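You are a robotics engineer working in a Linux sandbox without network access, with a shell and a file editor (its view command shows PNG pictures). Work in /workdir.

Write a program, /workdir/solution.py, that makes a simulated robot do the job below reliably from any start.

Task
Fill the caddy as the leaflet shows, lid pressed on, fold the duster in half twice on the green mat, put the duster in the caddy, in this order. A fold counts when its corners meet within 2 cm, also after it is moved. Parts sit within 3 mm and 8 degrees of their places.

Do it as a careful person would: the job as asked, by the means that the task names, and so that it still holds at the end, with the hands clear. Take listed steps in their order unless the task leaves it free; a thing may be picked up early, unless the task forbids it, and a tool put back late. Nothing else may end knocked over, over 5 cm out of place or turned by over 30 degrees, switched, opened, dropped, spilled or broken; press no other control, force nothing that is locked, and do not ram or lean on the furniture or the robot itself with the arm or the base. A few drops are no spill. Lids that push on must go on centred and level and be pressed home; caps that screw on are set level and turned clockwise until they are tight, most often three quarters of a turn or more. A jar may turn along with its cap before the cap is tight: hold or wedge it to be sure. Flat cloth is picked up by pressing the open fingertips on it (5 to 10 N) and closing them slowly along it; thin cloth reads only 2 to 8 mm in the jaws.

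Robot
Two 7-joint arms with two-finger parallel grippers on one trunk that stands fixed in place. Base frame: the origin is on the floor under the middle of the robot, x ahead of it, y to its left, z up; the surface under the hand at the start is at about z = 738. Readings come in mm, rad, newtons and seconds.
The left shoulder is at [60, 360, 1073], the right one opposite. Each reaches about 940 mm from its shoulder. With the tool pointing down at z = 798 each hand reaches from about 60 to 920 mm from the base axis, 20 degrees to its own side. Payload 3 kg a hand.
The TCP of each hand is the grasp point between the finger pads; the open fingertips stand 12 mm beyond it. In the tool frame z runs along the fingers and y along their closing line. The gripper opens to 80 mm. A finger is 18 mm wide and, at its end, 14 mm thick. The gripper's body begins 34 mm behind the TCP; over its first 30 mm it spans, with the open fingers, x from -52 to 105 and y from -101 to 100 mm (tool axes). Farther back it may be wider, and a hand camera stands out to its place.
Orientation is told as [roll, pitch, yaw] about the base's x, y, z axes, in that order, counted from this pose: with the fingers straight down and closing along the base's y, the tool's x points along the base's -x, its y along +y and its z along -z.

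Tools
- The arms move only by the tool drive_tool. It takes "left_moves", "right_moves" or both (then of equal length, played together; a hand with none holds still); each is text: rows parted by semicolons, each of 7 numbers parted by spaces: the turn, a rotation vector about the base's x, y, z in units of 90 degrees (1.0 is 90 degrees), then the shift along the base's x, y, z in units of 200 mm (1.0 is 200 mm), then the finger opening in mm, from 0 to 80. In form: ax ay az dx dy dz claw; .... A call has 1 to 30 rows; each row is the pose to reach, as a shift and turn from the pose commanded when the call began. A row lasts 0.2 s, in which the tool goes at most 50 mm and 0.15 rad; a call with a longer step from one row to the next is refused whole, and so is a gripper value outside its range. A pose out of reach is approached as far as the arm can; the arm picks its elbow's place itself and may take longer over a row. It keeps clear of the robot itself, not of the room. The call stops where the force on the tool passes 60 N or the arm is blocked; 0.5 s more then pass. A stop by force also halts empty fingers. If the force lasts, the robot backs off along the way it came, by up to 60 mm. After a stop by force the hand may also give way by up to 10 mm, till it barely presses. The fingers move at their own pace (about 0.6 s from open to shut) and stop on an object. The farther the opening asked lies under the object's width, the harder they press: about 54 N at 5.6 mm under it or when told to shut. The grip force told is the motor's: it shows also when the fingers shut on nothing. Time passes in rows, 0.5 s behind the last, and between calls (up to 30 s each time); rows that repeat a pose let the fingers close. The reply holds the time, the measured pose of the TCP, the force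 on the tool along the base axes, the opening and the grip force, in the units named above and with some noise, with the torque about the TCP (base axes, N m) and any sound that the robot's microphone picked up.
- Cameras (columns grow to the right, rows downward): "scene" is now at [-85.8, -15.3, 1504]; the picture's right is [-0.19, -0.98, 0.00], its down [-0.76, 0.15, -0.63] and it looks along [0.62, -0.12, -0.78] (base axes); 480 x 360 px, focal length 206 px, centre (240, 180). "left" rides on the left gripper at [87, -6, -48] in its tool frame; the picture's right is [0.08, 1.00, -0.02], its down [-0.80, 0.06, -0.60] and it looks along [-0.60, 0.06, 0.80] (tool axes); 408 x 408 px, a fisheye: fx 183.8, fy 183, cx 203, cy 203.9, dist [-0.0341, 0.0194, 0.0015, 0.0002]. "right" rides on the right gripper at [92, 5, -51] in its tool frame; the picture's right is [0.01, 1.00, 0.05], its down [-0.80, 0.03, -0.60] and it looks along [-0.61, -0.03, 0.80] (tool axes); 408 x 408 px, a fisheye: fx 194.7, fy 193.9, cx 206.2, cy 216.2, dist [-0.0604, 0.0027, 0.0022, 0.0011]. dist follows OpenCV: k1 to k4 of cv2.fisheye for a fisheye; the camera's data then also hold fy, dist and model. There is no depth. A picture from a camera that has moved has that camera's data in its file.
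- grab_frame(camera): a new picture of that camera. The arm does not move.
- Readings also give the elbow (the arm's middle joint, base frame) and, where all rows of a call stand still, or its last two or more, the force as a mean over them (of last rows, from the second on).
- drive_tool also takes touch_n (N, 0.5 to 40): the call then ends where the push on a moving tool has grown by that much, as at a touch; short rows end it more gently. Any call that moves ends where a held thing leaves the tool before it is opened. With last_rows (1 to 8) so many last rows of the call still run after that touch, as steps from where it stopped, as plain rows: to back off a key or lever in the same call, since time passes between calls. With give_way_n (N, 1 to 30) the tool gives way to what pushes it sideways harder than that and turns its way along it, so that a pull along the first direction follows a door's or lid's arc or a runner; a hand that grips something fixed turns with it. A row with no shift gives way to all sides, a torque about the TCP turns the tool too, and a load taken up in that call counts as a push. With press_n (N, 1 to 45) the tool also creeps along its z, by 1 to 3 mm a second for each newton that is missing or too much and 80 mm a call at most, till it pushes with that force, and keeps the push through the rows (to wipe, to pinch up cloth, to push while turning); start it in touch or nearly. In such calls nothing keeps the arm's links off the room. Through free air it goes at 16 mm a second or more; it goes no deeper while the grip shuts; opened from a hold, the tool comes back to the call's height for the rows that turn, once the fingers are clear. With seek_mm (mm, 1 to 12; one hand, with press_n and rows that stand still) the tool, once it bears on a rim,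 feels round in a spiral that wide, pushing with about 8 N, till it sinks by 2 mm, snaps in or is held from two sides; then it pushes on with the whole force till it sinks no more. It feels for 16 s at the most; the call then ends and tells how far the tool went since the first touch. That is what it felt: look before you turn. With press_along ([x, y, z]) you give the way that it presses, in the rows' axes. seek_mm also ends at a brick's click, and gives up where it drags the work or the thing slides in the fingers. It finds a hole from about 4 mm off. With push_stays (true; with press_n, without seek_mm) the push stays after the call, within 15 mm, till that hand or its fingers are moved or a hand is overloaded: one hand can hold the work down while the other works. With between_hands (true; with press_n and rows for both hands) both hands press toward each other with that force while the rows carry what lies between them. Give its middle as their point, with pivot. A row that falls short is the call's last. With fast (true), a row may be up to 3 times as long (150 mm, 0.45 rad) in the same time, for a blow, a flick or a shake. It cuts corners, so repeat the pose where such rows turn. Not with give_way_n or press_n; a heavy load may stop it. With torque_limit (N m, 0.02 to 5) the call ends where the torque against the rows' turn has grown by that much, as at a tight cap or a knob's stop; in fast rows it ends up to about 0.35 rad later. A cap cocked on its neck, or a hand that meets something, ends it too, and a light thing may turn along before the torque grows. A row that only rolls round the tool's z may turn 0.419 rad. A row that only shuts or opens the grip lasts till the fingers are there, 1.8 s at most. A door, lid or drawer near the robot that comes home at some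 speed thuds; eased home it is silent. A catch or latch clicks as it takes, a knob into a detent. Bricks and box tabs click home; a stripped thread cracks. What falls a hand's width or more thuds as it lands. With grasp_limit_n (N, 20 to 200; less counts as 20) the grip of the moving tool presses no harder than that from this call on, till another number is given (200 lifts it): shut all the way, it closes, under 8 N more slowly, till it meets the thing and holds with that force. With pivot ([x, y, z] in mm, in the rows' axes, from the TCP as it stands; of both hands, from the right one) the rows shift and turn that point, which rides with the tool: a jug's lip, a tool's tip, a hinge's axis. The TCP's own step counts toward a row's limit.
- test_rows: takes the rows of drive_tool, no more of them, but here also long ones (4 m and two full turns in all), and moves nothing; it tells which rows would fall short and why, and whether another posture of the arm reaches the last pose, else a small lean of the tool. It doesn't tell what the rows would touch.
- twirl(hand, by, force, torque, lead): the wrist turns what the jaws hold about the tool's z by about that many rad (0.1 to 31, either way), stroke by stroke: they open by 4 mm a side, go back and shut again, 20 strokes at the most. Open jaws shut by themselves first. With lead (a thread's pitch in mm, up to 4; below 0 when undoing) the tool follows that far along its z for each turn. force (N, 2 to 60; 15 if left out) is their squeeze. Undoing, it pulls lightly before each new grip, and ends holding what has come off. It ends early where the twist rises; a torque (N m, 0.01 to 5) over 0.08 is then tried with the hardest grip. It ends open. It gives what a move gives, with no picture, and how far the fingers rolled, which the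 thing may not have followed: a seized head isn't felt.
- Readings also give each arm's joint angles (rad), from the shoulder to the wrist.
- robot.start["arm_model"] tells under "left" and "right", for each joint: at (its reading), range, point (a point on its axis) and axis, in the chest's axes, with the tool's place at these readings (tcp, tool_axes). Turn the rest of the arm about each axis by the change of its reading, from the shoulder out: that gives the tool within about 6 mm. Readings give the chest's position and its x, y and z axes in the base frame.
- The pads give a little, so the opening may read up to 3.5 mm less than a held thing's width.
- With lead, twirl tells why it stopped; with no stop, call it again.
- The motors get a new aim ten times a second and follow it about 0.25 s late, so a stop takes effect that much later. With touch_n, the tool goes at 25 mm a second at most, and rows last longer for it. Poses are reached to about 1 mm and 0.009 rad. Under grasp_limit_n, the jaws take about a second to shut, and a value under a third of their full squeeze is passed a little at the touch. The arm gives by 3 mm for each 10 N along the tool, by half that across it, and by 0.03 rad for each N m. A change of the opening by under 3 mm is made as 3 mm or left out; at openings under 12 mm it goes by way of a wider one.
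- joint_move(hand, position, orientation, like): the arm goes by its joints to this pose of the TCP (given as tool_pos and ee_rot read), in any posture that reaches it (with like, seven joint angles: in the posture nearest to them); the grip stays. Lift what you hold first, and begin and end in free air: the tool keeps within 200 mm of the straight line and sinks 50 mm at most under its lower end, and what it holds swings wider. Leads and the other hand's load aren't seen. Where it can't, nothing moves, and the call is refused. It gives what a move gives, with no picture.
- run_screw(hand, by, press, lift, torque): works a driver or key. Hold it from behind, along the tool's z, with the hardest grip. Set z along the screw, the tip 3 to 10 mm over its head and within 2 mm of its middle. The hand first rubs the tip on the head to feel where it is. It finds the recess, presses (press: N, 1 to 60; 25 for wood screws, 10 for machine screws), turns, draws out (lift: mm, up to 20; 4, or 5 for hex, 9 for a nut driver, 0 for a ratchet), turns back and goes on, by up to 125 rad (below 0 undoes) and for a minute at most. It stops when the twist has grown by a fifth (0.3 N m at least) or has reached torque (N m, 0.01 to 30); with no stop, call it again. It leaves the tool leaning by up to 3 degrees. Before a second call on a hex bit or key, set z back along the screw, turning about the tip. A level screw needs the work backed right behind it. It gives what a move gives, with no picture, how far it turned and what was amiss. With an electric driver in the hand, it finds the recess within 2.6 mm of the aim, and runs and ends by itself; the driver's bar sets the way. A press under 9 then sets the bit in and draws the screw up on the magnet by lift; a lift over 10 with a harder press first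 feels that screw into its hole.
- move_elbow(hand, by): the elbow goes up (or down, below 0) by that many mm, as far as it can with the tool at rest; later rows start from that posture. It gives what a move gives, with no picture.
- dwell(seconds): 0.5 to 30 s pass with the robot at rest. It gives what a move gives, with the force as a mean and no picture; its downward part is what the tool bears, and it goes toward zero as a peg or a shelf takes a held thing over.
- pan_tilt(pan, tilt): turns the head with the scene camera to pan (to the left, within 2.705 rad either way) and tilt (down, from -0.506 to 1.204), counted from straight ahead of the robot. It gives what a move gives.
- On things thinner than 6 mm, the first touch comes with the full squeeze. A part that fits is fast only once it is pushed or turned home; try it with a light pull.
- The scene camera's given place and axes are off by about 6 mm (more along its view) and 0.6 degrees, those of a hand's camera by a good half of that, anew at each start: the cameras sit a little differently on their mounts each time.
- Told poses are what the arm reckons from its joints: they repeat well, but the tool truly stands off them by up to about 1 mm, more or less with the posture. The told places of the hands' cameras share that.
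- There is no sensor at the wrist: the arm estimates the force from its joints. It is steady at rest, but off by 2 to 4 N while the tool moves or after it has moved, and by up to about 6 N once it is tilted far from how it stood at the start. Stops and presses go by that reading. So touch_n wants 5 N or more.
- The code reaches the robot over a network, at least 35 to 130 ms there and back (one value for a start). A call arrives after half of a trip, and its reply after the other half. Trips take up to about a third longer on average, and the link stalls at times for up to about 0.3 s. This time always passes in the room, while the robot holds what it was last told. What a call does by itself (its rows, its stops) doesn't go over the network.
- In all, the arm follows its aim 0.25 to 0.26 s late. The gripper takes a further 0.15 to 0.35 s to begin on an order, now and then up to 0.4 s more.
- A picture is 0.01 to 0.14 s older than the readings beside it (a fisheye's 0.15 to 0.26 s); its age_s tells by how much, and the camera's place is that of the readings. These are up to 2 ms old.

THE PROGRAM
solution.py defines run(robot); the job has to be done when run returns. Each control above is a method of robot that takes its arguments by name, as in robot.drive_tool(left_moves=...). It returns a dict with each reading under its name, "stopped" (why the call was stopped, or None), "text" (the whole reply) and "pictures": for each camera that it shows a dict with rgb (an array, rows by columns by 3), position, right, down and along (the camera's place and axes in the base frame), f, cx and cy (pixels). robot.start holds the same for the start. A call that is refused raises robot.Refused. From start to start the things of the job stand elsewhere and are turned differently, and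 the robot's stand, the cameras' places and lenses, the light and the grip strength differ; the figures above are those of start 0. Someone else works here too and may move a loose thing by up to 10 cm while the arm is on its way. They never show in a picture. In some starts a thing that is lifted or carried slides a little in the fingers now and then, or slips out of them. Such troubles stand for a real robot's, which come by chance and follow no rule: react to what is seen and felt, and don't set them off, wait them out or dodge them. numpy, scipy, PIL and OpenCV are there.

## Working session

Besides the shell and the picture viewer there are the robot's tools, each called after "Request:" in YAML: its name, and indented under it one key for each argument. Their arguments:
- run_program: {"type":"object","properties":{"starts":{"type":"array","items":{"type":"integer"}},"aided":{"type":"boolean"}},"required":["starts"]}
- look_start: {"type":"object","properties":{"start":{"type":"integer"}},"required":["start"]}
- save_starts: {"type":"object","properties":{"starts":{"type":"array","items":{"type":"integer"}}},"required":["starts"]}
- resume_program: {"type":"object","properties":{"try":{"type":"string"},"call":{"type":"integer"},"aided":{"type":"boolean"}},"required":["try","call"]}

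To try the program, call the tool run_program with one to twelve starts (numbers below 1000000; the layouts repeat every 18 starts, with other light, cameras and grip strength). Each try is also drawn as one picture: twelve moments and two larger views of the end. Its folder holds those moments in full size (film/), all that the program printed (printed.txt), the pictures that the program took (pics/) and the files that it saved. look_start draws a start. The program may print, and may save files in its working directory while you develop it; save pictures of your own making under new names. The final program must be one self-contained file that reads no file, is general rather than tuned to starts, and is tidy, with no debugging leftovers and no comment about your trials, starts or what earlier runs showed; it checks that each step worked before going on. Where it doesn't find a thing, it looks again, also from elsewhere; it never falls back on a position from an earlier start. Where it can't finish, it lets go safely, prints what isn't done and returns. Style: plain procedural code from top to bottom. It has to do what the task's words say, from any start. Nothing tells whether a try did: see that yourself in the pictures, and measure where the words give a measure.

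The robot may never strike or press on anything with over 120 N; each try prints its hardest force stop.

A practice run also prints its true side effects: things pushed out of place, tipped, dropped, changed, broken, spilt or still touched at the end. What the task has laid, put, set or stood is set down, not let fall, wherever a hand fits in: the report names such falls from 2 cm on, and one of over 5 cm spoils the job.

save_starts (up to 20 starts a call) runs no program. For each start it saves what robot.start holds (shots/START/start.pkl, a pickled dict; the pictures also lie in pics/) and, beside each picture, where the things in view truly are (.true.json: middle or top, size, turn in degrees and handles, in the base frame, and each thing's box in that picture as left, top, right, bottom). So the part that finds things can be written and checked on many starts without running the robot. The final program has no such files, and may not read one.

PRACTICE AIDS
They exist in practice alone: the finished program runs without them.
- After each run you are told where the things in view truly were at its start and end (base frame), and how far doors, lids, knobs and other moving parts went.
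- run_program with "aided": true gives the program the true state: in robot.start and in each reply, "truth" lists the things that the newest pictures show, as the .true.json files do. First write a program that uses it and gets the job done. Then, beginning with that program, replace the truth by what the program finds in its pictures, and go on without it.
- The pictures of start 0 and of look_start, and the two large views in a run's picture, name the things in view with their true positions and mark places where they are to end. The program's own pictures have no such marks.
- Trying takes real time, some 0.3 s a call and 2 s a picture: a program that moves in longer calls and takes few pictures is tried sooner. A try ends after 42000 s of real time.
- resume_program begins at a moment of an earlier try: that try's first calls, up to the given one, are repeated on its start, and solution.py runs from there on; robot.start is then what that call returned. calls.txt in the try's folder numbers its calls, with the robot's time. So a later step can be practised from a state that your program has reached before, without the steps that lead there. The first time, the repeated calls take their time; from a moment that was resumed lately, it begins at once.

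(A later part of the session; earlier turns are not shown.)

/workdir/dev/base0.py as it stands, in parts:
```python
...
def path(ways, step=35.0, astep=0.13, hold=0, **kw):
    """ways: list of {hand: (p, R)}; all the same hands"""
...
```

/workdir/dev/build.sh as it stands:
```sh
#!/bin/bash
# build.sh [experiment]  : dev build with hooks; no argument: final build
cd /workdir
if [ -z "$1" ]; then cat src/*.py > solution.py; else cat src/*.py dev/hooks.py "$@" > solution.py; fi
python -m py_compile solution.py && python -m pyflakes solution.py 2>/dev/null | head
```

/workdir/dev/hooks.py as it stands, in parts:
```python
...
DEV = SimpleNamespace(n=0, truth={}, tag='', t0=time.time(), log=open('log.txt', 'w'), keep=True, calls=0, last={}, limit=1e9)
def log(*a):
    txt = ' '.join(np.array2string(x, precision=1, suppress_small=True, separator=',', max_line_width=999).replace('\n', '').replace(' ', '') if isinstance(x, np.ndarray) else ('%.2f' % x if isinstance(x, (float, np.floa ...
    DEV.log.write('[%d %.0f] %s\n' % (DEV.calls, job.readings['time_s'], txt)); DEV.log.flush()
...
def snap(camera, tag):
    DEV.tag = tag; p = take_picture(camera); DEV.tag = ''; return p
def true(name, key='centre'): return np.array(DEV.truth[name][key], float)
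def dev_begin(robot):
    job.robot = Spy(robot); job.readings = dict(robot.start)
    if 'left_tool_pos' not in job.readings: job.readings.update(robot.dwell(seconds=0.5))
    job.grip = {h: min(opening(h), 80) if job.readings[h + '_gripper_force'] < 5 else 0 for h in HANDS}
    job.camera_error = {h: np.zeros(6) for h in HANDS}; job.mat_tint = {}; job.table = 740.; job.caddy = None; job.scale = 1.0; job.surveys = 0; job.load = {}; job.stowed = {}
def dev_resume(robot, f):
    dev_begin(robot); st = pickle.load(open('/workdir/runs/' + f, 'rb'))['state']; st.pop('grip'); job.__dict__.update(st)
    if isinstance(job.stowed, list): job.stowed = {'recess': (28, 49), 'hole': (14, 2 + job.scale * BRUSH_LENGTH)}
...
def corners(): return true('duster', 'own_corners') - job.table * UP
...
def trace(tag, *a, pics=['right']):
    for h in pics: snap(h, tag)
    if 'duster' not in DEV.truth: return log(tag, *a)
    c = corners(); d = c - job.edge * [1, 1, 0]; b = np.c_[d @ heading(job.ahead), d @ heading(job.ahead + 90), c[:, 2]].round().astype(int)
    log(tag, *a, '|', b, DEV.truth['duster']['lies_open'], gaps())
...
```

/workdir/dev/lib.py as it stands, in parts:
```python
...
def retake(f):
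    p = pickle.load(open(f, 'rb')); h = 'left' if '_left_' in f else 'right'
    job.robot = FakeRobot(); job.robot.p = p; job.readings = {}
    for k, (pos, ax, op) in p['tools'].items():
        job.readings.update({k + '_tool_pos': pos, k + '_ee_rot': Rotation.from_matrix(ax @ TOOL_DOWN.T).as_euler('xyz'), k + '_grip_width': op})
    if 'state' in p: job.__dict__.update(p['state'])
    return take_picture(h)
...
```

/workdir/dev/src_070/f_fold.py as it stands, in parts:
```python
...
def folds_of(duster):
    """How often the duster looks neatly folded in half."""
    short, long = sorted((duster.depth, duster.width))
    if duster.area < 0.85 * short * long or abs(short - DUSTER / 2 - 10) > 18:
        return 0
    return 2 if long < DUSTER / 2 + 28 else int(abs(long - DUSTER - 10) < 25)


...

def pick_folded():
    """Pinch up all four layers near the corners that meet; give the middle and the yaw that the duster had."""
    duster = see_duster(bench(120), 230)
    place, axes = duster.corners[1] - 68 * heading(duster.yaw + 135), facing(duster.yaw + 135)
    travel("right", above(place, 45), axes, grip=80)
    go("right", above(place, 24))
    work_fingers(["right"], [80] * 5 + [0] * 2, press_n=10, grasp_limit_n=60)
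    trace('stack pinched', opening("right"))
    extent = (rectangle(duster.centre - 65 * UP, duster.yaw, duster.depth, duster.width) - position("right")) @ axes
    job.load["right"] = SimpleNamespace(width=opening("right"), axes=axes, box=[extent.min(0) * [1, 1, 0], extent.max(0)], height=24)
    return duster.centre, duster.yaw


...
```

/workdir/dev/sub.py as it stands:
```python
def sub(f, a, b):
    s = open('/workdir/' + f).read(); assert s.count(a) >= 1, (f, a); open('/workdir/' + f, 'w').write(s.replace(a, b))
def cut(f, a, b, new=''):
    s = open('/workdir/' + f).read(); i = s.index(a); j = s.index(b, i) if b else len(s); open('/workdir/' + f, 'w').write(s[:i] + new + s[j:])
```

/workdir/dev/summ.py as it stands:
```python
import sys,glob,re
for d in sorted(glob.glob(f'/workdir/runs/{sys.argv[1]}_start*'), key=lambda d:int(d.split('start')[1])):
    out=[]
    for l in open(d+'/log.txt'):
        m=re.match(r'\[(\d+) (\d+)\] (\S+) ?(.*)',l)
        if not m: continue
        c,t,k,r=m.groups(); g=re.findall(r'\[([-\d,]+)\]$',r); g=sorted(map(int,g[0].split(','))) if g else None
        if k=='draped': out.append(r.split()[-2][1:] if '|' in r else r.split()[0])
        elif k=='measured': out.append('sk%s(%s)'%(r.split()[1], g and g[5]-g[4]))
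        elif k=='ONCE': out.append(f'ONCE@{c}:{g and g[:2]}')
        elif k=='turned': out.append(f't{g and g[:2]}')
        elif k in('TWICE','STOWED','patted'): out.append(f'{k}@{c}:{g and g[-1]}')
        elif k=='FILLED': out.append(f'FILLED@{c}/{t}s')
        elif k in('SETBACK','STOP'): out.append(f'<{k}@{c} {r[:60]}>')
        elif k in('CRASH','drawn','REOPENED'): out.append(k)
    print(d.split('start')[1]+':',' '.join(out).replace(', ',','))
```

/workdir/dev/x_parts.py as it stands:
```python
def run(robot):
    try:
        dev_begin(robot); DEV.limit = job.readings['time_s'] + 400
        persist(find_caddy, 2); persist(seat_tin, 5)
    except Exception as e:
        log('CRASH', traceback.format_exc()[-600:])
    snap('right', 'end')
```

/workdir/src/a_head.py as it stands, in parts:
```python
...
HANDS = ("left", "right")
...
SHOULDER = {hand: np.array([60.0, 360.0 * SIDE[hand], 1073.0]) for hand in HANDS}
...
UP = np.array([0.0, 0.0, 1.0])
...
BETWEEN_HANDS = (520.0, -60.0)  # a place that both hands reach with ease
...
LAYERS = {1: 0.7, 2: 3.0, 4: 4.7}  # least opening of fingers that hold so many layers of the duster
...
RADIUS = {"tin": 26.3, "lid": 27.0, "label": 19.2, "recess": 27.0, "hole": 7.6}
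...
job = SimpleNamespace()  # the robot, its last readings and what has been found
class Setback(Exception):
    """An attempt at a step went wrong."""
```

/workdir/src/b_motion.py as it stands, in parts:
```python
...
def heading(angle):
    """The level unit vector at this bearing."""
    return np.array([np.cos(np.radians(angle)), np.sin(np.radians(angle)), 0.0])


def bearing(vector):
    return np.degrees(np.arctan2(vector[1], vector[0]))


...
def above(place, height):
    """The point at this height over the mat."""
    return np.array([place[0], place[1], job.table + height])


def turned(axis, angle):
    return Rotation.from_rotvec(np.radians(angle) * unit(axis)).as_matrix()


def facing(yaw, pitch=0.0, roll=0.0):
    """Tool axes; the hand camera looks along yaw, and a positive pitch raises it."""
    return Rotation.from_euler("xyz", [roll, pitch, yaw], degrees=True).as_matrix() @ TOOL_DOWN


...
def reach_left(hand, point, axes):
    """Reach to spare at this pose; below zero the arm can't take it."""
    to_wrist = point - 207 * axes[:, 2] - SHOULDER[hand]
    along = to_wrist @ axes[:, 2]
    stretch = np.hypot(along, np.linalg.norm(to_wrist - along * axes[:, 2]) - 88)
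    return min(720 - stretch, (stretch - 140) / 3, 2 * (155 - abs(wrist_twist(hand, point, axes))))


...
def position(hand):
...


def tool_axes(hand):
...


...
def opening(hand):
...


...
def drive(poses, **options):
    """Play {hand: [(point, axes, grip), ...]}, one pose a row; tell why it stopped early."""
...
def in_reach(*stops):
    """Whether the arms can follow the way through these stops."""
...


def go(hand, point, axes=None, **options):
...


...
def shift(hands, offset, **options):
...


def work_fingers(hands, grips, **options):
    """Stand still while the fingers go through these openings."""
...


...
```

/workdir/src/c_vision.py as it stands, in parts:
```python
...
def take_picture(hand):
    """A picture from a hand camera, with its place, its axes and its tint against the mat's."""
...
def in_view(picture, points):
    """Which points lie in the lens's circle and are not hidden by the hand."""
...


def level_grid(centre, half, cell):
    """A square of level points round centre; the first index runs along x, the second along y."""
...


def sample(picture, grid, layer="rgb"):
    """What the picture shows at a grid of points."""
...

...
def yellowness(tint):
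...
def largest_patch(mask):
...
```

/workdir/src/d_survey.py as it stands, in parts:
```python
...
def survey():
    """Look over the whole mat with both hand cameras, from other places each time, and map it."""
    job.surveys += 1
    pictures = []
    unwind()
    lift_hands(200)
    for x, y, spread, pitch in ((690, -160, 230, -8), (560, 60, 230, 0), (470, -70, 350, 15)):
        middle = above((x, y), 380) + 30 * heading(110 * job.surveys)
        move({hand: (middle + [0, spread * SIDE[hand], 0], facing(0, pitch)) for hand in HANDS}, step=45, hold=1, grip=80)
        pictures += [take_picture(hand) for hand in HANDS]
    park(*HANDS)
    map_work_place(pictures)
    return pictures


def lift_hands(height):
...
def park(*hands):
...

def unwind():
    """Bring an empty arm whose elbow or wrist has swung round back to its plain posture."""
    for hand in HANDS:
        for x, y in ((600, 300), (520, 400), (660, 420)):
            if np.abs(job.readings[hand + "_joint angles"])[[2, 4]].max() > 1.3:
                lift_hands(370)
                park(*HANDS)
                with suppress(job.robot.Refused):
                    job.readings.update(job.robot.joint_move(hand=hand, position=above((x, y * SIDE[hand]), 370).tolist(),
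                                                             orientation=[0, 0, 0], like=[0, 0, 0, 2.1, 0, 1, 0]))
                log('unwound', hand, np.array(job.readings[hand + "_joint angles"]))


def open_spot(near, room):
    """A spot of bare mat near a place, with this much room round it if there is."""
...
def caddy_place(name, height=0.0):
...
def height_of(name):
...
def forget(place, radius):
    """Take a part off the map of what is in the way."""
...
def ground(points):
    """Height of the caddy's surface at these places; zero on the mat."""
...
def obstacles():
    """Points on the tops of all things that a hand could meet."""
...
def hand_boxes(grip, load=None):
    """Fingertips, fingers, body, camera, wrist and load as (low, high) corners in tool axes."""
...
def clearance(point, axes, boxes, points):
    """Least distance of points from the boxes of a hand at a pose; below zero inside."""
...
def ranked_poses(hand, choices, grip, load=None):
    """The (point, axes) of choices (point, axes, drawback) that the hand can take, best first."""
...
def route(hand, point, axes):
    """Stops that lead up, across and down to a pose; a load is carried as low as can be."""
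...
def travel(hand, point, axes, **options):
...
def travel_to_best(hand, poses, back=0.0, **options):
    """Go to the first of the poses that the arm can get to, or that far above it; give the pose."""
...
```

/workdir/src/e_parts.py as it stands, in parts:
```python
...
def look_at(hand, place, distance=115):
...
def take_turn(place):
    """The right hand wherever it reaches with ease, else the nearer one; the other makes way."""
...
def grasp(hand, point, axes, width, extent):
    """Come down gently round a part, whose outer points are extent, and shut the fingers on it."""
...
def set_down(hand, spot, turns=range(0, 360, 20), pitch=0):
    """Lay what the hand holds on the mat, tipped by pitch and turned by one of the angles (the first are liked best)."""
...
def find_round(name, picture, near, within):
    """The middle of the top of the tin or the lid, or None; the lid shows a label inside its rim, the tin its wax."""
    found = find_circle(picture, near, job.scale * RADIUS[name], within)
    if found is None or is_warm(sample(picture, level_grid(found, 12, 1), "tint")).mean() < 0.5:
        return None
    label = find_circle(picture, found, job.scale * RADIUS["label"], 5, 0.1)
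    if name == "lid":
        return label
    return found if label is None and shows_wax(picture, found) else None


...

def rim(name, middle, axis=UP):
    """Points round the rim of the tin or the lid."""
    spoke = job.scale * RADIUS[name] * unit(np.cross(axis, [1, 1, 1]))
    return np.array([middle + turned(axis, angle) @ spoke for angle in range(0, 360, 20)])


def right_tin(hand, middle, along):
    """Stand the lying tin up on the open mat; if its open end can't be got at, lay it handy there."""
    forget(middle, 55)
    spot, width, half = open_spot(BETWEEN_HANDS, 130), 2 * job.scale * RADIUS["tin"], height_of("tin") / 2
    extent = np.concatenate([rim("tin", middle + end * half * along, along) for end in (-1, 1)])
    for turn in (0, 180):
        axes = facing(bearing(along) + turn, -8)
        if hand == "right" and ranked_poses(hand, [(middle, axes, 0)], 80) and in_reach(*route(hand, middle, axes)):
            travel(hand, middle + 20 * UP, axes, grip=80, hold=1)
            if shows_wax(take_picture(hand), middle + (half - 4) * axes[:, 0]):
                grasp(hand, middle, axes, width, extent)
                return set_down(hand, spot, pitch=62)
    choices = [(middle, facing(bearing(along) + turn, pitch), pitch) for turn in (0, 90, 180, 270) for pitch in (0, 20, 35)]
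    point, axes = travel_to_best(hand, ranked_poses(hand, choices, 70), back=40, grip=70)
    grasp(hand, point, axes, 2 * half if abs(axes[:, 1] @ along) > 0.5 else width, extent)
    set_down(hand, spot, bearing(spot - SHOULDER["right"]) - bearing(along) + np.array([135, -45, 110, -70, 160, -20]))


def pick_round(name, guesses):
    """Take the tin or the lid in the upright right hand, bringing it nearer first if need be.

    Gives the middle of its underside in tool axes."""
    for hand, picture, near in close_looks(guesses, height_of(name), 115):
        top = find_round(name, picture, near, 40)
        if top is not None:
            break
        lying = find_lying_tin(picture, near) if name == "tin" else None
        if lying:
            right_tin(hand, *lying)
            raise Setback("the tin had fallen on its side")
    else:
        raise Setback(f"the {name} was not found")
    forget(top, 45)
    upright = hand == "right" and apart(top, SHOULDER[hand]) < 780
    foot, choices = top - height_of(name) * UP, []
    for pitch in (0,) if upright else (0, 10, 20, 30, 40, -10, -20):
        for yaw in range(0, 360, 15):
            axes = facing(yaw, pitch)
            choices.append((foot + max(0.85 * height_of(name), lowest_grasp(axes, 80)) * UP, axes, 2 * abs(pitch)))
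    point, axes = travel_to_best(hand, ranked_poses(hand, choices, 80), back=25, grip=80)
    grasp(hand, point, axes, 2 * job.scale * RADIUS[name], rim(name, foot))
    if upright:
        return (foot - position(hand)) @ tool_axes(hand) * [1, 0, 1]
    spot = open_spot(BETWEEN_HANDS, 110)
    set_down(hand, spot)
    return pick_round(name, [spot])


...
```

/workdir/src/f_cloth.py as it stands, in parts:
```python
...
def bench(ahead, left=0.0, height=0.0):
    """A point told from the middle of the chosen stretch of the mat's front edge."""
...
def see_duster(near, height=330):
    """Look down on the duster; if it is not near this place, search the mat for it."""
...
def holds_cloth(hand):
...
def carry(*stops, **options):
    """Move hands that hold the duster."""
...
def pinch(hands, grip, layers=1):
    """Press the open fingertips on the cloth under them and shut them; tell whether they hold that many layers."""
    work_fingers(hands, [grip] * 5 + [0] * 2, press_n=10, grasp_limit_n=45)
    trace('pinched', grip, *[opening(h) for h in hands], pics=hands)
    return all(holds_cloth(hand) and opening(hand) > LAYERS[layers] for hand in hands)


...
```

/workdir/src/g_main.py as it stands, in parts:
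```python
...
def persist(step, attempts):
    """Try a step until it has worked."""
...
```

View /tmp/a.png

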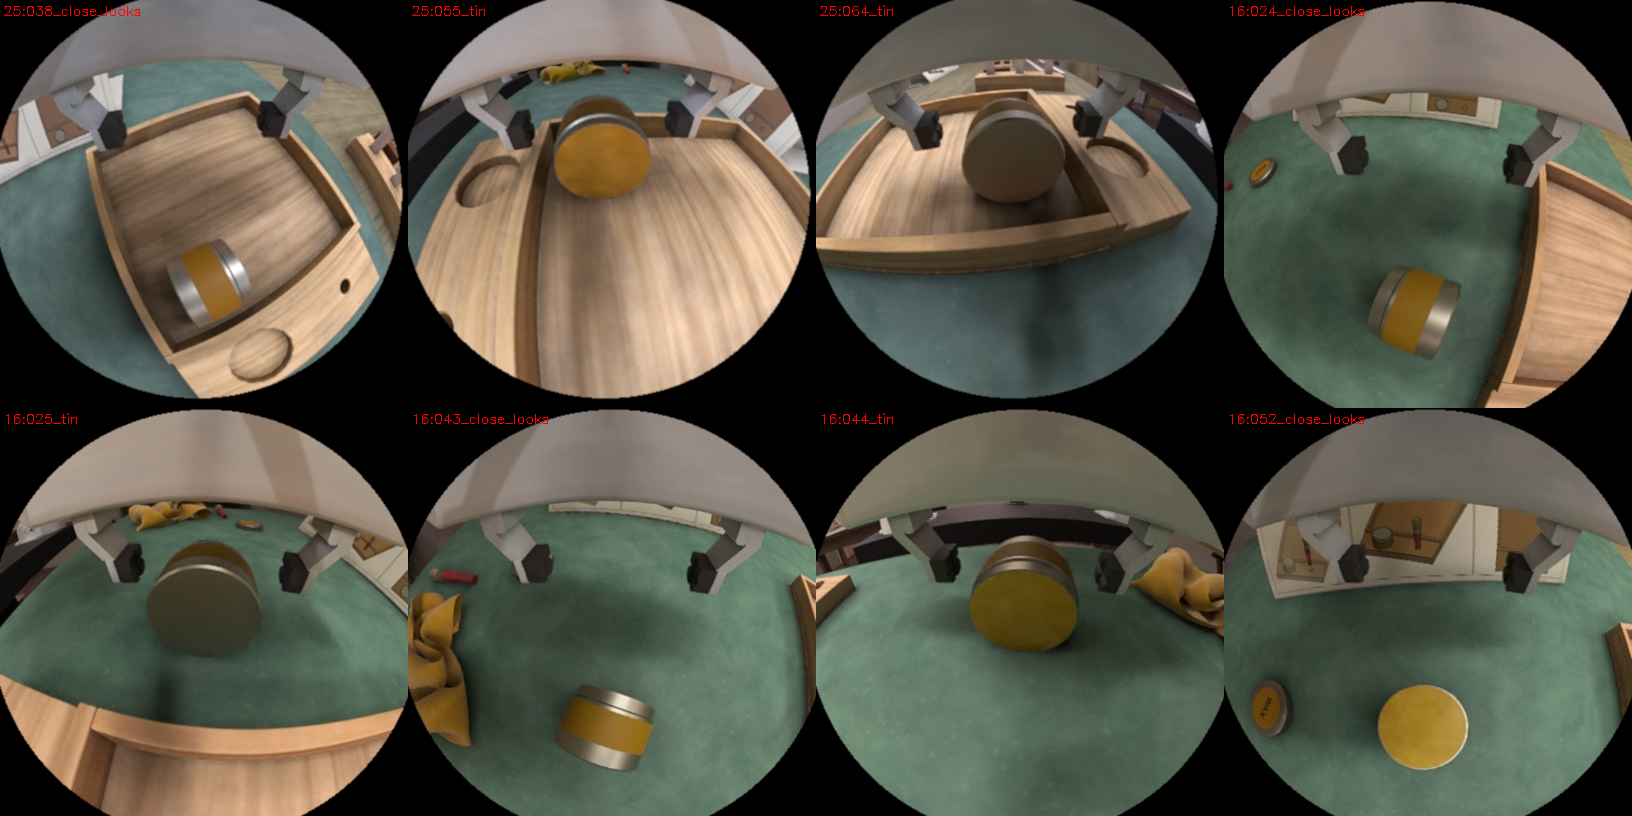

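```bash
cd /workdir && cat > /tmp/t.py <<'E'
exec(open('/workdir/dev/lib.py').read())
for f in sorted(glob.glob('/workdir/runs/07[45]*/snap*right_tin.pkl')):
    p=retake(f); ax=tool_axes('right'); pt=position('right')-20*UP+(height_of('tin')/2-2)*ax[:,0]
    print(f[14:], np.median(sample(p,level_grid(pt,8,1),'tint').reshape(-1,2),0))
E
python /tmp/t.py
```

```text
074_start25/snap_055_right_right_tin.pkl [ 0.55 -0.92]
074_start25/snap_064_right_right_tin.pkl [ 0.42 -0.3 ]
074_start25/snap_074_right_right_tin.pkl [ 0.55 -0.93]
075_start16/snap_025_right_right_tin.pkl [ 0.24 -0.13]
075_start16/snap_044_right_right_tin.pkl [ 0.43 -1.04]
```

```bash
cd /workdir && cat > /tmp/e.py <<'E'
import sys; sys.path.insert(0,'/workdir/dev')
from sub import *
f='src/e_parts.py'
cut(f,'    return found if label is None and shows_wax','def rim(','''    return found if label is None and yellowness_at(picture, found) > 0.17 else None


def yellowness_at(picture, point):
    return np.median(yellowness(sample(picture, level_grid(point, 7, 1), "tint")))


def find_lying_tin(picture, near):
    """The middle and the axis of the tin if it lies on its side, and how yellow its band is; else None."""
    grid, radius = level_grid(near, 60, 1), job.scale * RADIUS["tin"]
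    yellow = yellowness(sample(picture, grid, "tint")) * in_view(picture, grid)
    band = grid[largest_patch(ndimage.binary_opening(yellow > max(0.5 * np.percentile(yellow, 99), 0.2), iterations=2))]
    if len(band) < radius ** 2:
        return None
    middle = band.mean(0)
    across, along, _ = np.linalg.svd(band - middle, full_matrices=False)[2]
    log('band', len(band), np.ptp(band @ across), np.ptp(band @ along), yellowness_at(picture, middle))
    if abs(np.ptp(band @ across) - 2 * radius) > 12 or abs(np.ptp(band @ along) - 0.8 * radius) > 8:
        return None
    return above(middle, ground(middle) + radius), along, yellowness_at(picture, middle)


''')
cut(f,'def right_tin','def pick_round','''def right_tin(hand, middle, along, band):
    """Stand the lying tin up on the open mat; if it can't be taken from its open end, lay it handy there."""
    forget(middle, 55)
    spot, radius, half = open_spot(BETWEEN_HANDS, 130), job.scale * RADIUS["tin"], height_of("tin") / 2
    extent = np.concatenate([rim("tin", middle + end * half * along, along) for end in (-1, 1)])
    for turn in (0, 180):
        axes = facing(bearing(along) + turn, -8)
        roomy = clearance(middle, axes, hand_boxes(80), obstacles()) > 4 and reach_left(hand, middle, axes) > 5
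        if roomy and in_reach(*route(hand, middle, axes)):
            travel(hand, middle + 20 * UP, axes, grip=80, hold=1)
            if yellowness_at(take_picture(hand), middle + half * axes[:, 0]) > 0.55 * band:
                grasp(hand, middle, axes, 2 * radius, extent)
                return set_down(hand, spot, pitch=62)
    choices = [(middle + rise * UP, facing(bearing(along) + turn, pitch), pitch - 3 * rise)
               for turn, rise in ((90, 15), (270, 15), (0, 5), (180, 5)) for pitch in (0, 20, 35)]
    point, axes = travel_to_best(hand, ranked_poses(hand, choices, 70), back=35, grip=70)
    grasp(hand, point, axes, 2 * (half if abs(axes[:, 1] @ along) > 0.5 else radius), extent)
    handy = bearing(spot - SHOULDER["right"]) - bearing(along) + np.array([0, 180, 20, 200, -20, 160])
    return set_down(hand, spot, handy)


''')

f='src/f_cloth.py'
sub(f,'work_fingers(hands, [grip] * 5 + [0] * 2, press_n=10, grasp_limit_n=45)','work_fingers(hands, [grip] * 5 + list(np.arange(grip - 9, 14, -9))[:10 * (layers - 1)] + [0] * 4, press_n=10, grasp_limit_n=45)')
f='src/f_fold.py'
cut(f,'def pick_folded',None,'''# ---------------------------------------------------------------- putting the duster away

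def work_outer_finger(outward, grips, **options):
    """Work the right hand's fingers so that only the one on the outward side moves."""
    here, axes = position("right"), tool_axes("right")
    drive({"right": [(here + (max(grip, 8) - max(grips[0], 8)) / 2 * outward, axes, grip) for grip in grips]}, **options)


def pick_folded():
    """Pinch up all four layers at the middle of the second fold, and lift the duster.

    Gives its yaw, and how far its middle lay behind the pinch."""
    for roll in (4, 6, 2):
        duster = see_duster(bench(120), 230)
        if folds_of(duster) != 2:
            break
        outward = heading(duster.yaw)
        crossing = duster.outline[np.abs((duster.outline - duster.centre) @ np.cross(UP, outward)) < 2]
        place = crossing[(crossing @ outward).argmax()] - 30 * outward
        travel("right", above(place, 50), turned(np.cross(UP, outward), roll) @ facing(duster.yaw + 90), grip=80)
        go("right", above(place, 26))
        work_outer_finger(outward, [80] * 7 + list(np.linspace(80, 14, 8)) + [0] * 3, press_n=10, grasp_limit_n=60)
        trace('stack pinched', opening("right"))
        if holds_cloth("right") and opening("right") > LAYERS[4]:
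            behind = (position("right") - duster.centre) @ outward
            carry({"right": (above(duster.centre, 130), facing(duster.yaw + 90))}, step=15, hold=2)
            trace('lifted', opening("right"))
            return duster.yaw, behind
        release_folded(outward)
    raise Setback("the folded duster could not be picked up")


def release_folded(outward):
    """Stroke the pinch out of the folded duster, and lift the hand."""
    work_outer_finger(outward, [0] * 3 + list(np.linspace(14, 80, 6)) + [80], press_n=4)
    shift(["right"], 70 * UP)


def way_into_tray(behind):
    """Stops that trail the duster over a wall into the tray, and the direction in which they lead."""
    tray, boxes, points = caddy_place("tray", height_of("tray") + 21), hand_boxes(10), obstacles()
    for lean in (0, 8, 16, 24):
        for turn, flip in ((-90, 0), (-90, 180), (180, 0), (180, 180), (90, 0), (90, 180)):
            way = heading(job.caddy.yaw + turn)
            axes = turned(np.cross(tray - SHOULDER["right"], UP), lean) @ facing(bearing(way) + 90 + flip)
            point = tray + (behind + 10) * way
            stops = [{"right": (point - back * way + rise * UP, axes)} for back, rise in ((114, 103), (114, 73), (37, 44), (0, 0))]
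            if flip == 0 and min(clearance(*stop["right"], boxes, points) for stop in stops) > 3 and in_reach(*stops, {"right": (point + 36 * way, axes)}):
                log('way', lean, turn)
                return stops, way
    raise Setback("the tray is out of reach")


def stow_duster():
    """Lay the folded duster in the caddy's tray."""
    tray = caddy_place("tray", height_of("tray"))
    take_turn(tray)
    empty = look_at("right", tray, 220)
    view = (position("right"), tool_axes("right"))
    stops, way = way_into_tray(pick_folded()[1])
    carry(*stops[:2], step=20, hold=2)
    carry(*stops[2:], step=15)
    release_folded(way)
    travel("right", *view, hold=1)
    trace('STOWED', 'duster' in DEV.truth and true('duster') - tray)
''')
E
python /tmp/e.py
cat > dev/x_full.py <<'E'
def run(robot):
    try:
        dev_begin(robot); DEV.keep = False; DEV.limit = 800
        persist(find_caddy, 3)
        for step in (seat_tin, close_tin, stand_brush): persist(step, 7)
        DEV.keep = True; snap('right', 'filled'); log('FILLED', job.scale)
        DEV.limit = job.readings['time_s'] + 800
        persist(fold_duster, 3)
        d = see_duster(bench(120), 230); out = heading(d.yaw + 135)
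        travel('right', above(d.corners[1] + 20 * out, 40), facing(bearing(-out)), hold=1); snap('right', 'oblique'); shift(['right'], 100 * UP)
        persist(stow_duster, 1)
    except Exception as e:
        log('CRASH', traceback.format_exc()[-600:])
    snap('right', 'end')
E
dev/build.sh dev/x_parts.py && echo ok
```

```text
ok
```

```bash
cd /workdir && cat > /tmp/e.py <<'E'
import sys; sys.path.insert(0,'/workdir/dev')
from sub import *
f='src/f_fold.py'
sub(f,"for turn, flip in ((-90, 0), (-90, 180), (180, 0), (180, 180), (90, 0), (90, 180)):","for turn in (-90, 180, 90):")
sub(f," + 90 + flip)"," + 90)"); sub(f,"flip == 0 and ","")
sub(f,'''    """Pinch up all four layers at the middle of the second fold, and lift the duster.

    Gives its yaw, and how far its middle lay behind the pinch."""''','''    """Lift all four layers by the middle of the second fold; give how far the duster's middle lay behind the pinch."""''')
sub(f,"return duster.yaw, behind","return behind"); sub(f,"pick_folded()[1]","pick_folded()")
E
python /tmp/e.py
cat > dev/x_parts.py <<'E'
def run(robot):
    try:
        dev_resume(robot, '074_start25/snap_037_right_close_looks.pkl'); DEV.limit = job.readings['time_s'] + 300
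        persist(seat_tin, 5)
    except Exception as e:
        log('CRASH', traceback.format_exc()[-600:])
    snap('right', 'end')
E
dev/build.sh dev/x_parts.py && echo ok
```

```text
ok
```

Request:
resume_program:
  try: "062_start25"
  call: 69
  aided: true

```text
start 25: the program ran to its end; ended at 272 s after 136 calls; force stops 0; side effects: none; picture: runs/076_start25/film.png
truly, at the start (base frame, mm): wax tin middle [528.0, 79.0, 754.0], turned 141.0 degrees; wax brush middle [574.0, 293.0, 744.0], turned 172.0 degrees; tin lid middle [811.0, 321.0, 740.0], turned 24.0 degrees; duster middle [414.0, 208.0, 752.0], its own corners [[457.0, 262.0, 736.0], [508.0, 205.0, 748.0], [330.0, 180.0, 736.0], [374.0, 290.0, 736.0]], 22% lying open; green mat top [635.0, -18.0, 735.0], turned -89.0 degrees; caddy top [571.0, -303.0, 741.0], turned -83.0 degrees; caddy middle [536.0, -307.0, 749.0], turned -83.0 degrees; waxing caddy leaflet middle [806.0, -32.0, 860.0], turned -94.0 degrees
truly, at the end (base frame, mm): wax tin middle [426.0, -278.0, 766.0], turned -129.0 degrees; wax brush middle [574.0, 293.0, 744.0], turned 172.0 degrees; tin lid middle [811.0, 321.0, 740.0], turned 24.0 degrees; duster middle [414.0, 208.0, 752.0], its own corners [[457.0, 262.0, 736.0], [508.0, 205.0, 748.0], [330.0, 180.0, 736.0], [374.0, 290.0, 736.0]], 22% lying open; green mat top [635.0, -18.0, 735.0], turned -89.0 degrees; caddy top [572.0, -303.0, 741.0], turned -83.0 degrees; caddy middle [537.0, -308.0, 749.0], turned -83.0 degrees; ladder rung middle [490.0, -554.0, 838.0], turned -89.0 degrees; ladder rung middle [548.0, -553.0, 838.0], turned -89.0 degrees; ladder rung middle [432.0, -555.0, 838.0], turned -89.0 degrees; rung stand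 middle [490.0, -554.0, 749.0], turned 1.0 degrees; waxing caddy leaflet middle [806.0, -32.0, 860.0], turned -94.0 degrees
```

```bash
cd /workdir && cut -c1-170 runs/076*/log.txt
```

```text
[22 115] band 2942 81.43 65.24 1.42
[26 118] band 4020 96.90 79.30 0.76
[26 118] SETBACK seat_tin the tin was not found
[47 146] unwound right [0.1,-0.,-0.,2.,-0.,1.2,0.1]
[51 150] band 872 47.89 19.64 0.58
[60 164] SETBACK seat_tin the tin had fallen on its side
[82 190] band 863 47.41 19.94 0.58
[93 210] SETBACK seat_tin the tin had fallen on its side
[101 228] unwound right [0.,-0.,0.1,2.,0.,1.2,0.1]
[128 265] touched [0.9,-0.3,0.9] [1.7,1.5,0.2]
[129 266] pressed [0.6,-0.3,0.7] [2.5,1.,-1.4] 50.30
[135 271] tin seen [0.1,0.,-0.] [1.2,-0.1,0.]
```

```bash
cd /workdir && cat > /tmp/e.py <<'E'
import sys; sys.path.insert(0,'/workdir/dev')
from sub import *
f='src/d_survey.py'
sub(f,"def unwind():","def unwind(limit=1.3):"); sub(f,".max() > 1.3:",".max() > limit:")
sub(f,"""    unwind()
    lift_hands(200)
""","""    lift_hands(200)
    unwind()
""")
sub(f,"""    park(*HANDS)
    map_work_place""","""    park(*HANDS)
    unwind(0.7)
    map_work_place""")
sub(f,"""                lift_hands(370)
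""","""                log('wound', hand, np.array(job.readings[hand + "_joint angles"]))
                lift_hands(370)
""")
sub('dev/summ.py',"        elif k in('CRASH'","        elif k in('pinched','stack','lifted'): out.append(k[0]+'('+r.split('|')[0].replace('pinched ','').replace('.00','').replace('0 ',' ').strip()+')')\n        elif k in('wound','CADDY','way'): out.append(k if k!='way' else 'way'+r.replace(' ',','))\n        elif k in('CRASH'")
E
python /tmp/e.py; dev/build.sh dev/x_full.py && echo ok
```

```text
ok
```

Request:
run_program:
  starts: [104,105,34,35,36,145,38,39,112,149,42,133]
  aided: true

```text
start 104: the program ran to its end; ended at 840 s after 500 calls; force stops 0; side effects: none; picture: runs/077_start104/film.png
truly, at the start (base frame, mm): wax tin middle [853.0, 136.0, 765.0], turned -134.0 degrees; wax brush middle [661.0, 111.0, 755.0], turned -1.0 degrees; tin lid middle [748.0, 190.0, 751.0], turned 10.0 degrees; duster middle [523.0, 129.0, 766.0], its own corners [[612.0, 175.0, 747.0], [607.0, 85.0, 757.0], [452.0, 141.0, 747.0], [495.0, 217.0, 747.0]], 21% lying open; green mat top [669.0, -206.0, 746.0], turned -100.0 degrees; caddy top [514.0, -472.0, 752.0], turned -96.0 degrees; caddy middle [480.0, -468.0, 760.0], turned -96.0 degrees; waxing caddy leaflet middle [809.0, -162.0, 881.0], turned -92.0 degrees
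truly, at the end (base frame, mm): wax tin middle [387.0, -424.0, 776.0], turned -107.0 degrees; wax brush middle [372.0, -518.0, 807.0], turned -5.0 degrees; tin lid middle [387.0, -424.0, 794.0], turned 23.0 degrees; duster middle [512.0, -482.0, 757.0], its own corners [[594.0, -426.0, 752.0], [590.0, -426.0, 754.0], [589.0, -423.0, 755.0], [587.0, -435.0, 758.0]], 24% lying open; green mat top [669.0, -206.0, 746.0], turned -100.0 degrees; caddy top [516.0, -489.0, 752.0], turned -99.0 degrees; caddy middle [482.0, -483.0, 760.0], turned -99.0 degrees; ladder rung middle [488.0, -717.0, 855.0], turned -100.0 degrees; ladder rung middle [428.0, -707.0, 855.0], turned -100.0 degrees; ladder rung middle [367.0, -696.0, 855.0], turned -100.0 degrees; rung stand middle [428.0, -707.0, 761.0], turned -10.0 degrees; waxing caddy leaflet middle [809.0, -162.0, 881.0], turned -92.0 degrees

start 105: the program ran to its end; ended at 772 s after 501 calls; force stops 0; side effects: none; picture: runs/077_start105/film.png
truly, at the start (base frame, mm): wax tin middle [682.0, 60.0, 761.0], turned 41.0 degrees; wax brush middle [565.0, 227.0, 750.0], turned -157.0 degrees; tin lid middle [772.0, 384.0, 746.0], turned -57.0 degrees; duster middle [459.0, 109.0, 756.0], its own corners [[508.0, 204.0, 742.0], [549.0, 133.0, 751.0], [396.0, 77.0, 742.0], [348.0, 111.0, 742.0]], 25% lying open; green mat top [781.0, -5.0, 741.0], turned -58.0 degrees; caddy top [856.0, -287.0, 747.0], turned -41.0 degrees; caddy middle [832.0, -314.0, 756.0], turned -41.0 degrees
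truly, at the end (base frame, mm): wax tin middle [726.0, -367.0, 773.0], turned 145.0 degrees; tin lid middle [726.0, -367.0, 792.0], turned -130.0 degrees; duster middle [456.0, 62.0, 748.0], its own corners [[366.0, 93.0, 746.0], [357.0, 66.0, 745.0], [375.0, 113.0, 754.0], [372.0, 104.0, 754.0]], 27% lying open; green mat top [781.0, -5.0, 741.0], turned -58.0 degrees; caddy top [855.0, -286.0, 747.0], turned -41.0 degrees; waxing caddy leaflet middle [938.0, 57.0, 865.0], turned -58.0 degrees

start 34: the program ran to its end; ended at 1210 s after 650 calls; force stops 0; side effects: duster is still touched; picture: runs/077_start34/film.png
truly, at the start (base frame, mm): wax tin middle [648.0, -63.0, 757.0], turned 142.0 degrees; wax brush middle [678.0, 169.0, 746.0], turned 164.0 degrees; tin lid middle [698.0, 20.0, 742.0], turned 146.0 degrees; duster middle [543.0, 117.0, 754.0], its own corners [[642.0, 167.0, 738.0], [638.0, 95.0, 751.0], [471.0, 103.0, 737.0], [520.0, 213.0, 737.0]], 24% lying open; green mat top [698.0, -147.0, 736.0], turned -97.0 degrees; caddy top [574.0, -455.0, 742.0], turned -106.0 degrees; caddy middle [538.0, -444.0, 752.0], turned -106.0 degrees; waxing caddy leaflet middle [910.0, -160.0, 861.0], turned -97.0 degrees
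truly, at the end (base frame, mm): wax tin middle [463.0, -365.0, 769.0], turned 136.0 degrees; wax brush middle [427.0, -463.0, 803.0], turned -179.0 degrees; tin lid middle [463.0, -365.0, 789.0], turned 145.0 degrees; duster middle [611.0, 53.0, 744.0], its own corners [[535.0, 133.0, 740.0], [659.0, 38.0, 737.0], [629.0, 9.0, 737.0], [604.0, -66.0, 739.0]], 30% lying open; green mat top [698.0, -147.0, 736.0], turned -97.0 degrees; caddy top [589.0, -461.0, 742.0], turned -110.0 degrees; waxing caddy leaflet middle [910.0, -160.0, 861.0], turned -97.0 degrees

start 35: the program ran to its end; ended at 726 s after 464 calls; force stops 0; side effects: none; picture: runs/077_start35/film.png
truly, at the start (base frame, mm): wax tin middle [659.0, 151.0, 763.0], turned -3.0 degrees; wax brush middle [672.0, 280.0, 753.0], turned 14.0 degrees; tin lid middle [737.0, 314.0, 749.0], turned -15.0 degrees; duster middle [529.0, 208.0, 762.0], its own corners [[579.0, 247.0, 745.0], [627.0, 206.0, 759.0], [449.0, 179.0, 745.0], [446.0, 217.0, 745.0]], 24% lying open; green mat top [760.0, -25.0, 744.0], turned -85.0 degrees; caddy top [681.0, -349.0, 750.0], turned -101.0 degrees; caddy middle [647.0, -342.0, 758.0], turned -101.0 degrees
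truly, at the end (base frame, mm): wax tin middle [559.0, -291.0, 774.0], turned -1.0 degrees; wax brush middle [538.0, -384.0, 805.0], turned 16.0 degrees; tin lid middle [559.0, -291.0, 792.0], turned -11.0 degrees; duster middle [687.0, -349.0, 757.0], its own corners [[760.0, -287.0, 765.0], [769.0, -299.0, 752.0], [769.0, -313.0, 755.0], [765.0, -318.0, 756.0]], 24% lying open; green mat top [760.0, -25.0, 744.0], turned -85.0 degrees; caddy top [682.0, -365.0, 750.0], turned -103.0 degrees; ladder rung middle [710.0, -566.0, 843.0], turned -85.0 degrees; caddy middle [649.0, -357.0, 758.0], turned -103.0 degrees; ladder rung middle [654.0, -570.0, 843.0], turned -85.0 degrees; ladder rung middle [599.0, -575.0, 843.0], turned -85.0 degrees; rung stand middle [654.0, -570.0, 758.0], turned 5.0 degrees

start 36: the program ran to its end; ended at 402 s after 258 calls; force stops 0; side effects: none; picture: runs/077_start36/film.png
truly, at the start (base frame, mm): wax tin middle [774.0, 75.0, 757.0], turned 113.0 degrees; wax brush middle [653.0, 184.0, 747.0], turned 169.0 degrees; tin lid middle [744.0, 258.0, 743.0], turned 63.0 degrees; duster middle [500.0, 203.0, 754.0], its own corners [[593.0, 241.0, 739.0], [589.0, 159.0, 752.0], [394.0, 193.0, 738.0], [473.0, 301.0, 738.0]], 27% lying open; green mat top [699.0, -129.0, 738.0], turned -92.0 degrees; caddy top [583.0, -429.0, 743.0], turned -85.0 degrees; waxing caddy leaflet middle [848.0, -241.0, 865.0], turned -85.0 degrees; caddy middle [548.0, -432.0, 752.0], turned -85.0 degrees
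truly, at the end (base frame, mm): wax tin middle [774.0, 75.0, 757.0], turned 113.0 degrees; wax brush middle [653.0, 184.0, 747.0], turned 169.0 degrees; tin lid middle [744.0, 258.0, 743.0], turned 63.0 degrees; duster middle [500.0, 203.0, 754.0], its own corners [[593.0, 241.0, 739.0], [589.0, 159.0, 752.0], [394.0, 193.0, 738.0], [473.0, 301.0, 738.0]], 27% lying open; green mat top [699.0, -129.0, 738.0], turned -92.0 degrees; caddy top [583.0, -429.0, 743.0], turned -85.0 degrees

start 145: the program ran to its end; ended at 725 s after 442 calls; force stops 0; side effects: none; picture: runs/077_start145/film.png
truly, at the start (base frame, mm): wax tin middle [677.0, 106.0, 757.0], turned 119.0 degrees; wax brush middle [596.0, 254.0, 746.0], turned 179.0 degrees; tin lid middle [503.0, 366.0, 743.0], turned -170.0 degrees; duster middle [439.0, 126.0, 755.0], its own corners [[479.0, 187.0, 738.0], [534.0, 129.0, 741.0], [382.0, 115.0, 738.0], [344.0, 155.0, 738.0]], 24% lying open; green mat top [699.0, -45.0, 737.0], turned -82.0 degrees; caddy top [637.0, -374.0, 743.0], turned -86.0 degrees; caddy middle [602.0, -376.0, 752.0], turned -86.0 degrees; waxing caddy leaflet middle [896.0, 37.0, 864.0], turned -72.0 degrees
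truly, at the end (base frame, mm): wax tin middle [494.0, -341.0, 768.0], turned 123.0 degrees; wax brush middle [502.0, -438.0, 799.0], turned 48.0 degrees; tin lid middle [494.0, -341.0, 786.0], turned -162.0 degrees; duster middle [429.0, -15.0, 745.0], its own corners [[356.0, 43.0, 738.0], [348.0, 29.0, 741.0], [346.0, 34.0, 742.0], [352.0, 34.0, 749.0]], 23% lying open; green mat top [699.0, -45.0, 737.0], turned -82.0 degrees; caddy top [637.0, -374.0, 743.0], turned -86.0 degrees; waxing caddy leaflet middle [896.0, 37.0, 864.0], turned -72.0 degrees; caddy middle [602.0, -377.0, 752.0], turned -86.0 degrees

start 38: the program ran to its end; ended at 431 s after 296 calls; force stops 0; side effects: none; picture: runs/077_start38/film.png
truly, at the start (base frame, mm): wax tin middle [842.0, 411.0, 758.0], turned -158.0 degrees; wax brush middle [590.0, 329.0, 747.0], turned -174.0 degrees; tin lid middle [625.0, 64.0, 744.0], turned 73.0 degrees; duster middle [459.0, 223.0, 757.0], its own corners [[517.0, 317.0, 741.0], [543.0, 257.0, 745.0], [449.0, 238.0, 789.0], [349.0, 249.0, 739.0]], 22% lying open; green mat top [725.0, 42.0, 738.0], turned -75.0 degrees; caddy top [698.0, -294.0, 744.0], turned -78.0 degrees; caddy middle [664.0, -301.0, 753.0], turned -78.0 degrees
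truly, at the end (base frame, mm): wax tin middle [558.0, -283.0, 769.0], turned -135.0 degrees; wax brush middle [579.0, -377.0, 800.0], turned 48.0 degrees; tin lid middle [558.0, -283.0, 787.0], turned 71.0 degrees; duster middle [459.0, 223.0, 757.0], its own corners [[517.0, 317.0, 741.0], [543.0, 257.0, 745.0], [449.0, 238.0, 789.0], [349.0, 249.0, 739.0]], 22% lying open; green mat top [725.0, 42.0, 738.0], turned -75.0 degrees; caddy top [703.0, -294.0, 744.0], turned -77.0 degrees; ladder rung middle [716.0, -513.0, 842.0], turned -75.0 degrees; ladder rung middle [659.0, -528.0, 842.0], turned -75.0 degrees; ladder rung middle [773.0, -498.0, 842.0], turned -75.0 degrees; caddy middle [669.0, -302.0, 753.0], turned -77.0 degrees; rung stand middle [716.0, -513.0, 753.0], turned 15.0 degrees

start 39: the program ran to its end; ended at 283 s after 204 calls; force stops 0; side effects: none; picture: runs/077_start39/film.png
truly, at the start (base frame, mm): wax tin middle [849.0, 59.0, 763.0], turned 62.0 degrees; wax brush middle [763.0, 132.0, 752.0], turned 160.0 degrees; tin lid middle [697.0, -115.0, 748.0], turned 44.0 degrees; duster middle [610.0, 118.0, 758.0], its own corners [[712.0, 151.0, 743.0], [697.0, 80.0, 765.0], [496.0, 85.0, 743.0], [575.0, 209.0, 743.0]], 26% lying open; green mat top [758.0, -185.0, 742.0], turned -101.0 degrees; caddy top [640.0, -460.0, 748.0], turned -103.0 degrees; caddy middle [603.0, -451.0, 758.0], turned -103.0 degrees; ladder rung middle [561.0, -687.0, 847.0], turned -72.0 degrees; ladder rung middle [448.0, -668.0, 839.0], turned -101.0 degrees; ladder rung middle [504.0, -706.0, 847.0], turned -72.0 degrees; waxing caddy leaflet middle [939.0, -279.0, 884.0], turned -98.0 degrees; rung stand middle [504.0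, -706.0, 757.0], turned 18.0 degrees
truly, at the end (base frame, mm): wax tin middle [500.0, -377.0, 763.0], turned 83.0 degrees; wax brush middle [763.0, 132.0, 752.0], turned 160.0 degrees; tin lid middle [697.0, -115.0, 748.0], turned 44.0 degrees; duster middle [610.0, 118.0, 758.0], its own corners [[712.0, 151.0, 743.0], [697.0, 80.0, 765.0], [496.0, 85.0, 743.0], [575.0, 209.0, 743.0]], 26% lying open; green mat top [758.0, -185.0, 742.0], turned -101.0 degrees; caddy top [648.0, -516.0, 748.0], turned -87.0 degrees; caddy middle [609.0, -518.0, 758.0], turned -87.0 degrees; ladder rung middle [561.0, -687.0, 847.0], turned -72.0 degrees; ladder rung middle [448.0, -668.0, 839.0], turned -101.0 degrees; ladder rung middle [504.0, -706.0, 847.0], turned -72.0 degrees; rung stand middle [504.0, -706.0, 757.0], turned 18.0 degrees; waxing caddy leaflet middle [939.0, -279.0, 884.0], turned -98.0 degrees

start 112: the program ran to its end; ended at 1258 s after 617 calls; force stops 0; side effects: duster is still touched; picture: runs/077_start112/film.png
truly, at the start (base frame, mm): wax tin middle [678.0, -187.0, 757.0], turned 179.0 degrees; wax brush middle [609.0, 47.0, 746.0], turned 157.0 degrees; tin lid middle [693.0, -3.0, 742.0], turned -31.0 degrees; duster middle [422.0, -33.0, 752.0], its own corners [[473.0, 18.0, 737.0], [527.0, -35.0, 750.0], [360.0, -32.0, 737.0], [348.0, 37.0, 737.0]], 25% lying open; green mat top [592.0, -269.0, 736.0], turned -104.0 degrees; caddy top [427.0, -528.0, 742.0], turned -84.0 degrees; caddy middle [389.0, -532.0, 752.0], turned -84.0 degrees; waxing caddy leaflet middle [817.0, -337.0, 863.0], turned -104.0 degrees; ladder rung middle [375.0, -767.0, 836.0], turned -104.0 degrees; ladder rung middle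 [320.0, -753.0, 836.0], turned -104.0 degrees; ladder rung middle [264.0, -740.0, 836.0], turned -104.0 degrees
truly, at the end (base frame, mm): duster middle [461.0, 7.0, 739.0], its own corners [[324.0, 160.0, 732.0], [605.0, 111.0, 737.0], [565.0, -172.0, 737.0], [501.0, 43.0, 737.0]], 73% lying open; green mat top [592.0, -269.0, 736.0], turned -104.0 degrees; caddy top [418.0, -569.0, 742.0], turned -88.0 degrees

start 149: the program ran to its end; ended at 1207 s after 672 calls; force stops 0; side effects: duster is still touched; picture: runs/077_start149/film.png
truly, at the start (base frame, mm): wax tin middle [673.0, 106.0, 755.0], turned 174.0 degrees; wax brush middle [559.0, 245.0, 743.0], turned -154.0 degrees; tin lid middle [783.0, 326.0, 740.0], turned 39.0 degrees; duster middle [474.0, 114.0, 750.0], its own corners [[538.0, 211.0, 735.0], [567.0, 152.0, 756.0], [413.0, 39.0, 735.0], [387.0, 166.0, 735.0]], 26% lying open; green mat top [782.0, 21.0, 734.0], turned -56.0 degrees; caddy top [898.0, -287.0, 740.0], turned -54.0 degrees; caddy middle [868.0, -309.0, 749.0], turned -54.0 degrees
truly, at the end (base frame, mm): duster middle [515.0, 121.0, 740.0], its own corners [[421.0, 110.0, 735.0], [453.0, 99.0, 735.0], [537.0, 38.0, 735.0], [558.0, 42.0, 735.0]], 20% lying open; green mat top [782.0, 21.0, 734.0], turned -56.0 degrees

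start 42: the program ran to its end; ended at 1018 s after 538 calls; force stops 0; side effects: none; picture: runs/077_start42/film.png
truly, at the start (base frame, mm): wax tin middle [706.0, 62.0, 757.0], turned -147.0 degrees; wax brush middle [740.0, 178.0, 746.0], turned 3.0 degrees; tin lid middle [887.0, 116.0, 742.0], turned -8.0 degrees; duster middle [587.0, 98.0, 753.0], its own corners [[691.0, 126.0, 737.0], [692.0, 27.0, 737.0], [520.0, 129.0, 760.0], [506.0, 218.0, 739.0]], 31% lying open; green mat top [771.0, -138.0, 736.0], turned -96.0 degrees; caddy top [646.0, -425.0, 743.0], turned -79.0 degrees; caddy middle [611.0, -432.0, 752.0], turned -79.0 degrees; ladder rung middle [513.0, -650.0, 836.0], turned -96.0 degrees; ladder rung middle [569.0, -656.0, 836.0], turned -96.0 degrees; ladder rung middle [625.0, -661.0, 836.0], turned -96.0 degrees; waxing caddy leaflet middle [921.0, -266.0, 868.0], turned -94.0 degrees
truly, at the end (base frame, mm): wax tin middle [498.0, -410.0, 769.0], turned -148.0 degrees; wax brush middle [517.0, -507.0, 801.0], turned -6.0 degrees; tin lid middle [498.0, -410.0, 787.0], turned 29.0 degrees; duster middle [545.0, 51.0, 742.0], its own corners [[468.0, 116.0, 737.0], [486.0, 121.0, 737.0], [487.0, 126.0, 743.0], [486.0, 123.0, 741.0]], 24% lying open; green mat top [771.0, -138.0, 736.0], turned -96.0 degrees; caddy top [648.0, -426.0, 743.0], turned -79.0 degrees; waxing caddy leaflet middle [921.0, -266.0, 868.0], turned -94.0 degrees

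start 133: the program ran to its end; ended at 455 s after 328 calls; force stops 0; side effects: none; picture: runs/077_start133/film.png
truly, at the start (base frame, mm): wax tin middle [528.0, 79.0, 754.0], turned 141.0 degrees; wax brush middle [574.0, 293.0, 744.0], turned 172.0 degrees; tin lid middle [811.0, 321.0, 740.0], turned 24.0 degrees; duster middle [414.0, 208.0, 752.0], its own corners [[457.0, 262.0, 736.0], [508.0, 205.0, 748.0], [330.0, 180.0, 736.0], [374.0, 290.0, 736.0]], 22% lying open; green mat top [635.0, -18.0, 735.0], turned -89.0 degrees; caddy top [571.0, -303.0, 741.0], turned -83.0 degrees; waxing caddy leaflet middle [806.0, -32.0, 860.0], turned -94.0 degrees; caddy middle [536.0, -307.0, 749.0], turned -83.0 degrees
truly, at the end (base frame, mm): wax tin middle [425.0, -277.0, 766.0], turned 133.0 degrees; wax brush middle [438.0, -374.0, 798.0], turned 19.0 degrees; tin lid middle [425.0, -277.0, 784.0], turned 17.0 degrees; duster middle [414.0, 208.0, 752.0], its own corners [[457.0, 262.0, 736.0], [508.0, 205.0, 748.0], [330.0, 180.0, 736.0], [374.0, 290.0, 736.0]], 22% lying open; green mat top [635.0, -18.0, 735.0], turned -89.0 degrees; caddy top [572.0, -303.0, 741.0], turned -83.0 degrees; caddy middle [537.0, -308.0, 749.0], turned -83.0 degrees; ladder rung middle [548.0, -553.0, 838.0], turned -89.0 degrees; ladder rung middle [490.0, -554.0, 838.0], turned -89.0 degrees; ladder rung middle [432.0, -555.0, 838.0], turned -89.0 degrees; rung stand middle [490.0, -554.0, 749.0], turned 1.0 degrees
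```

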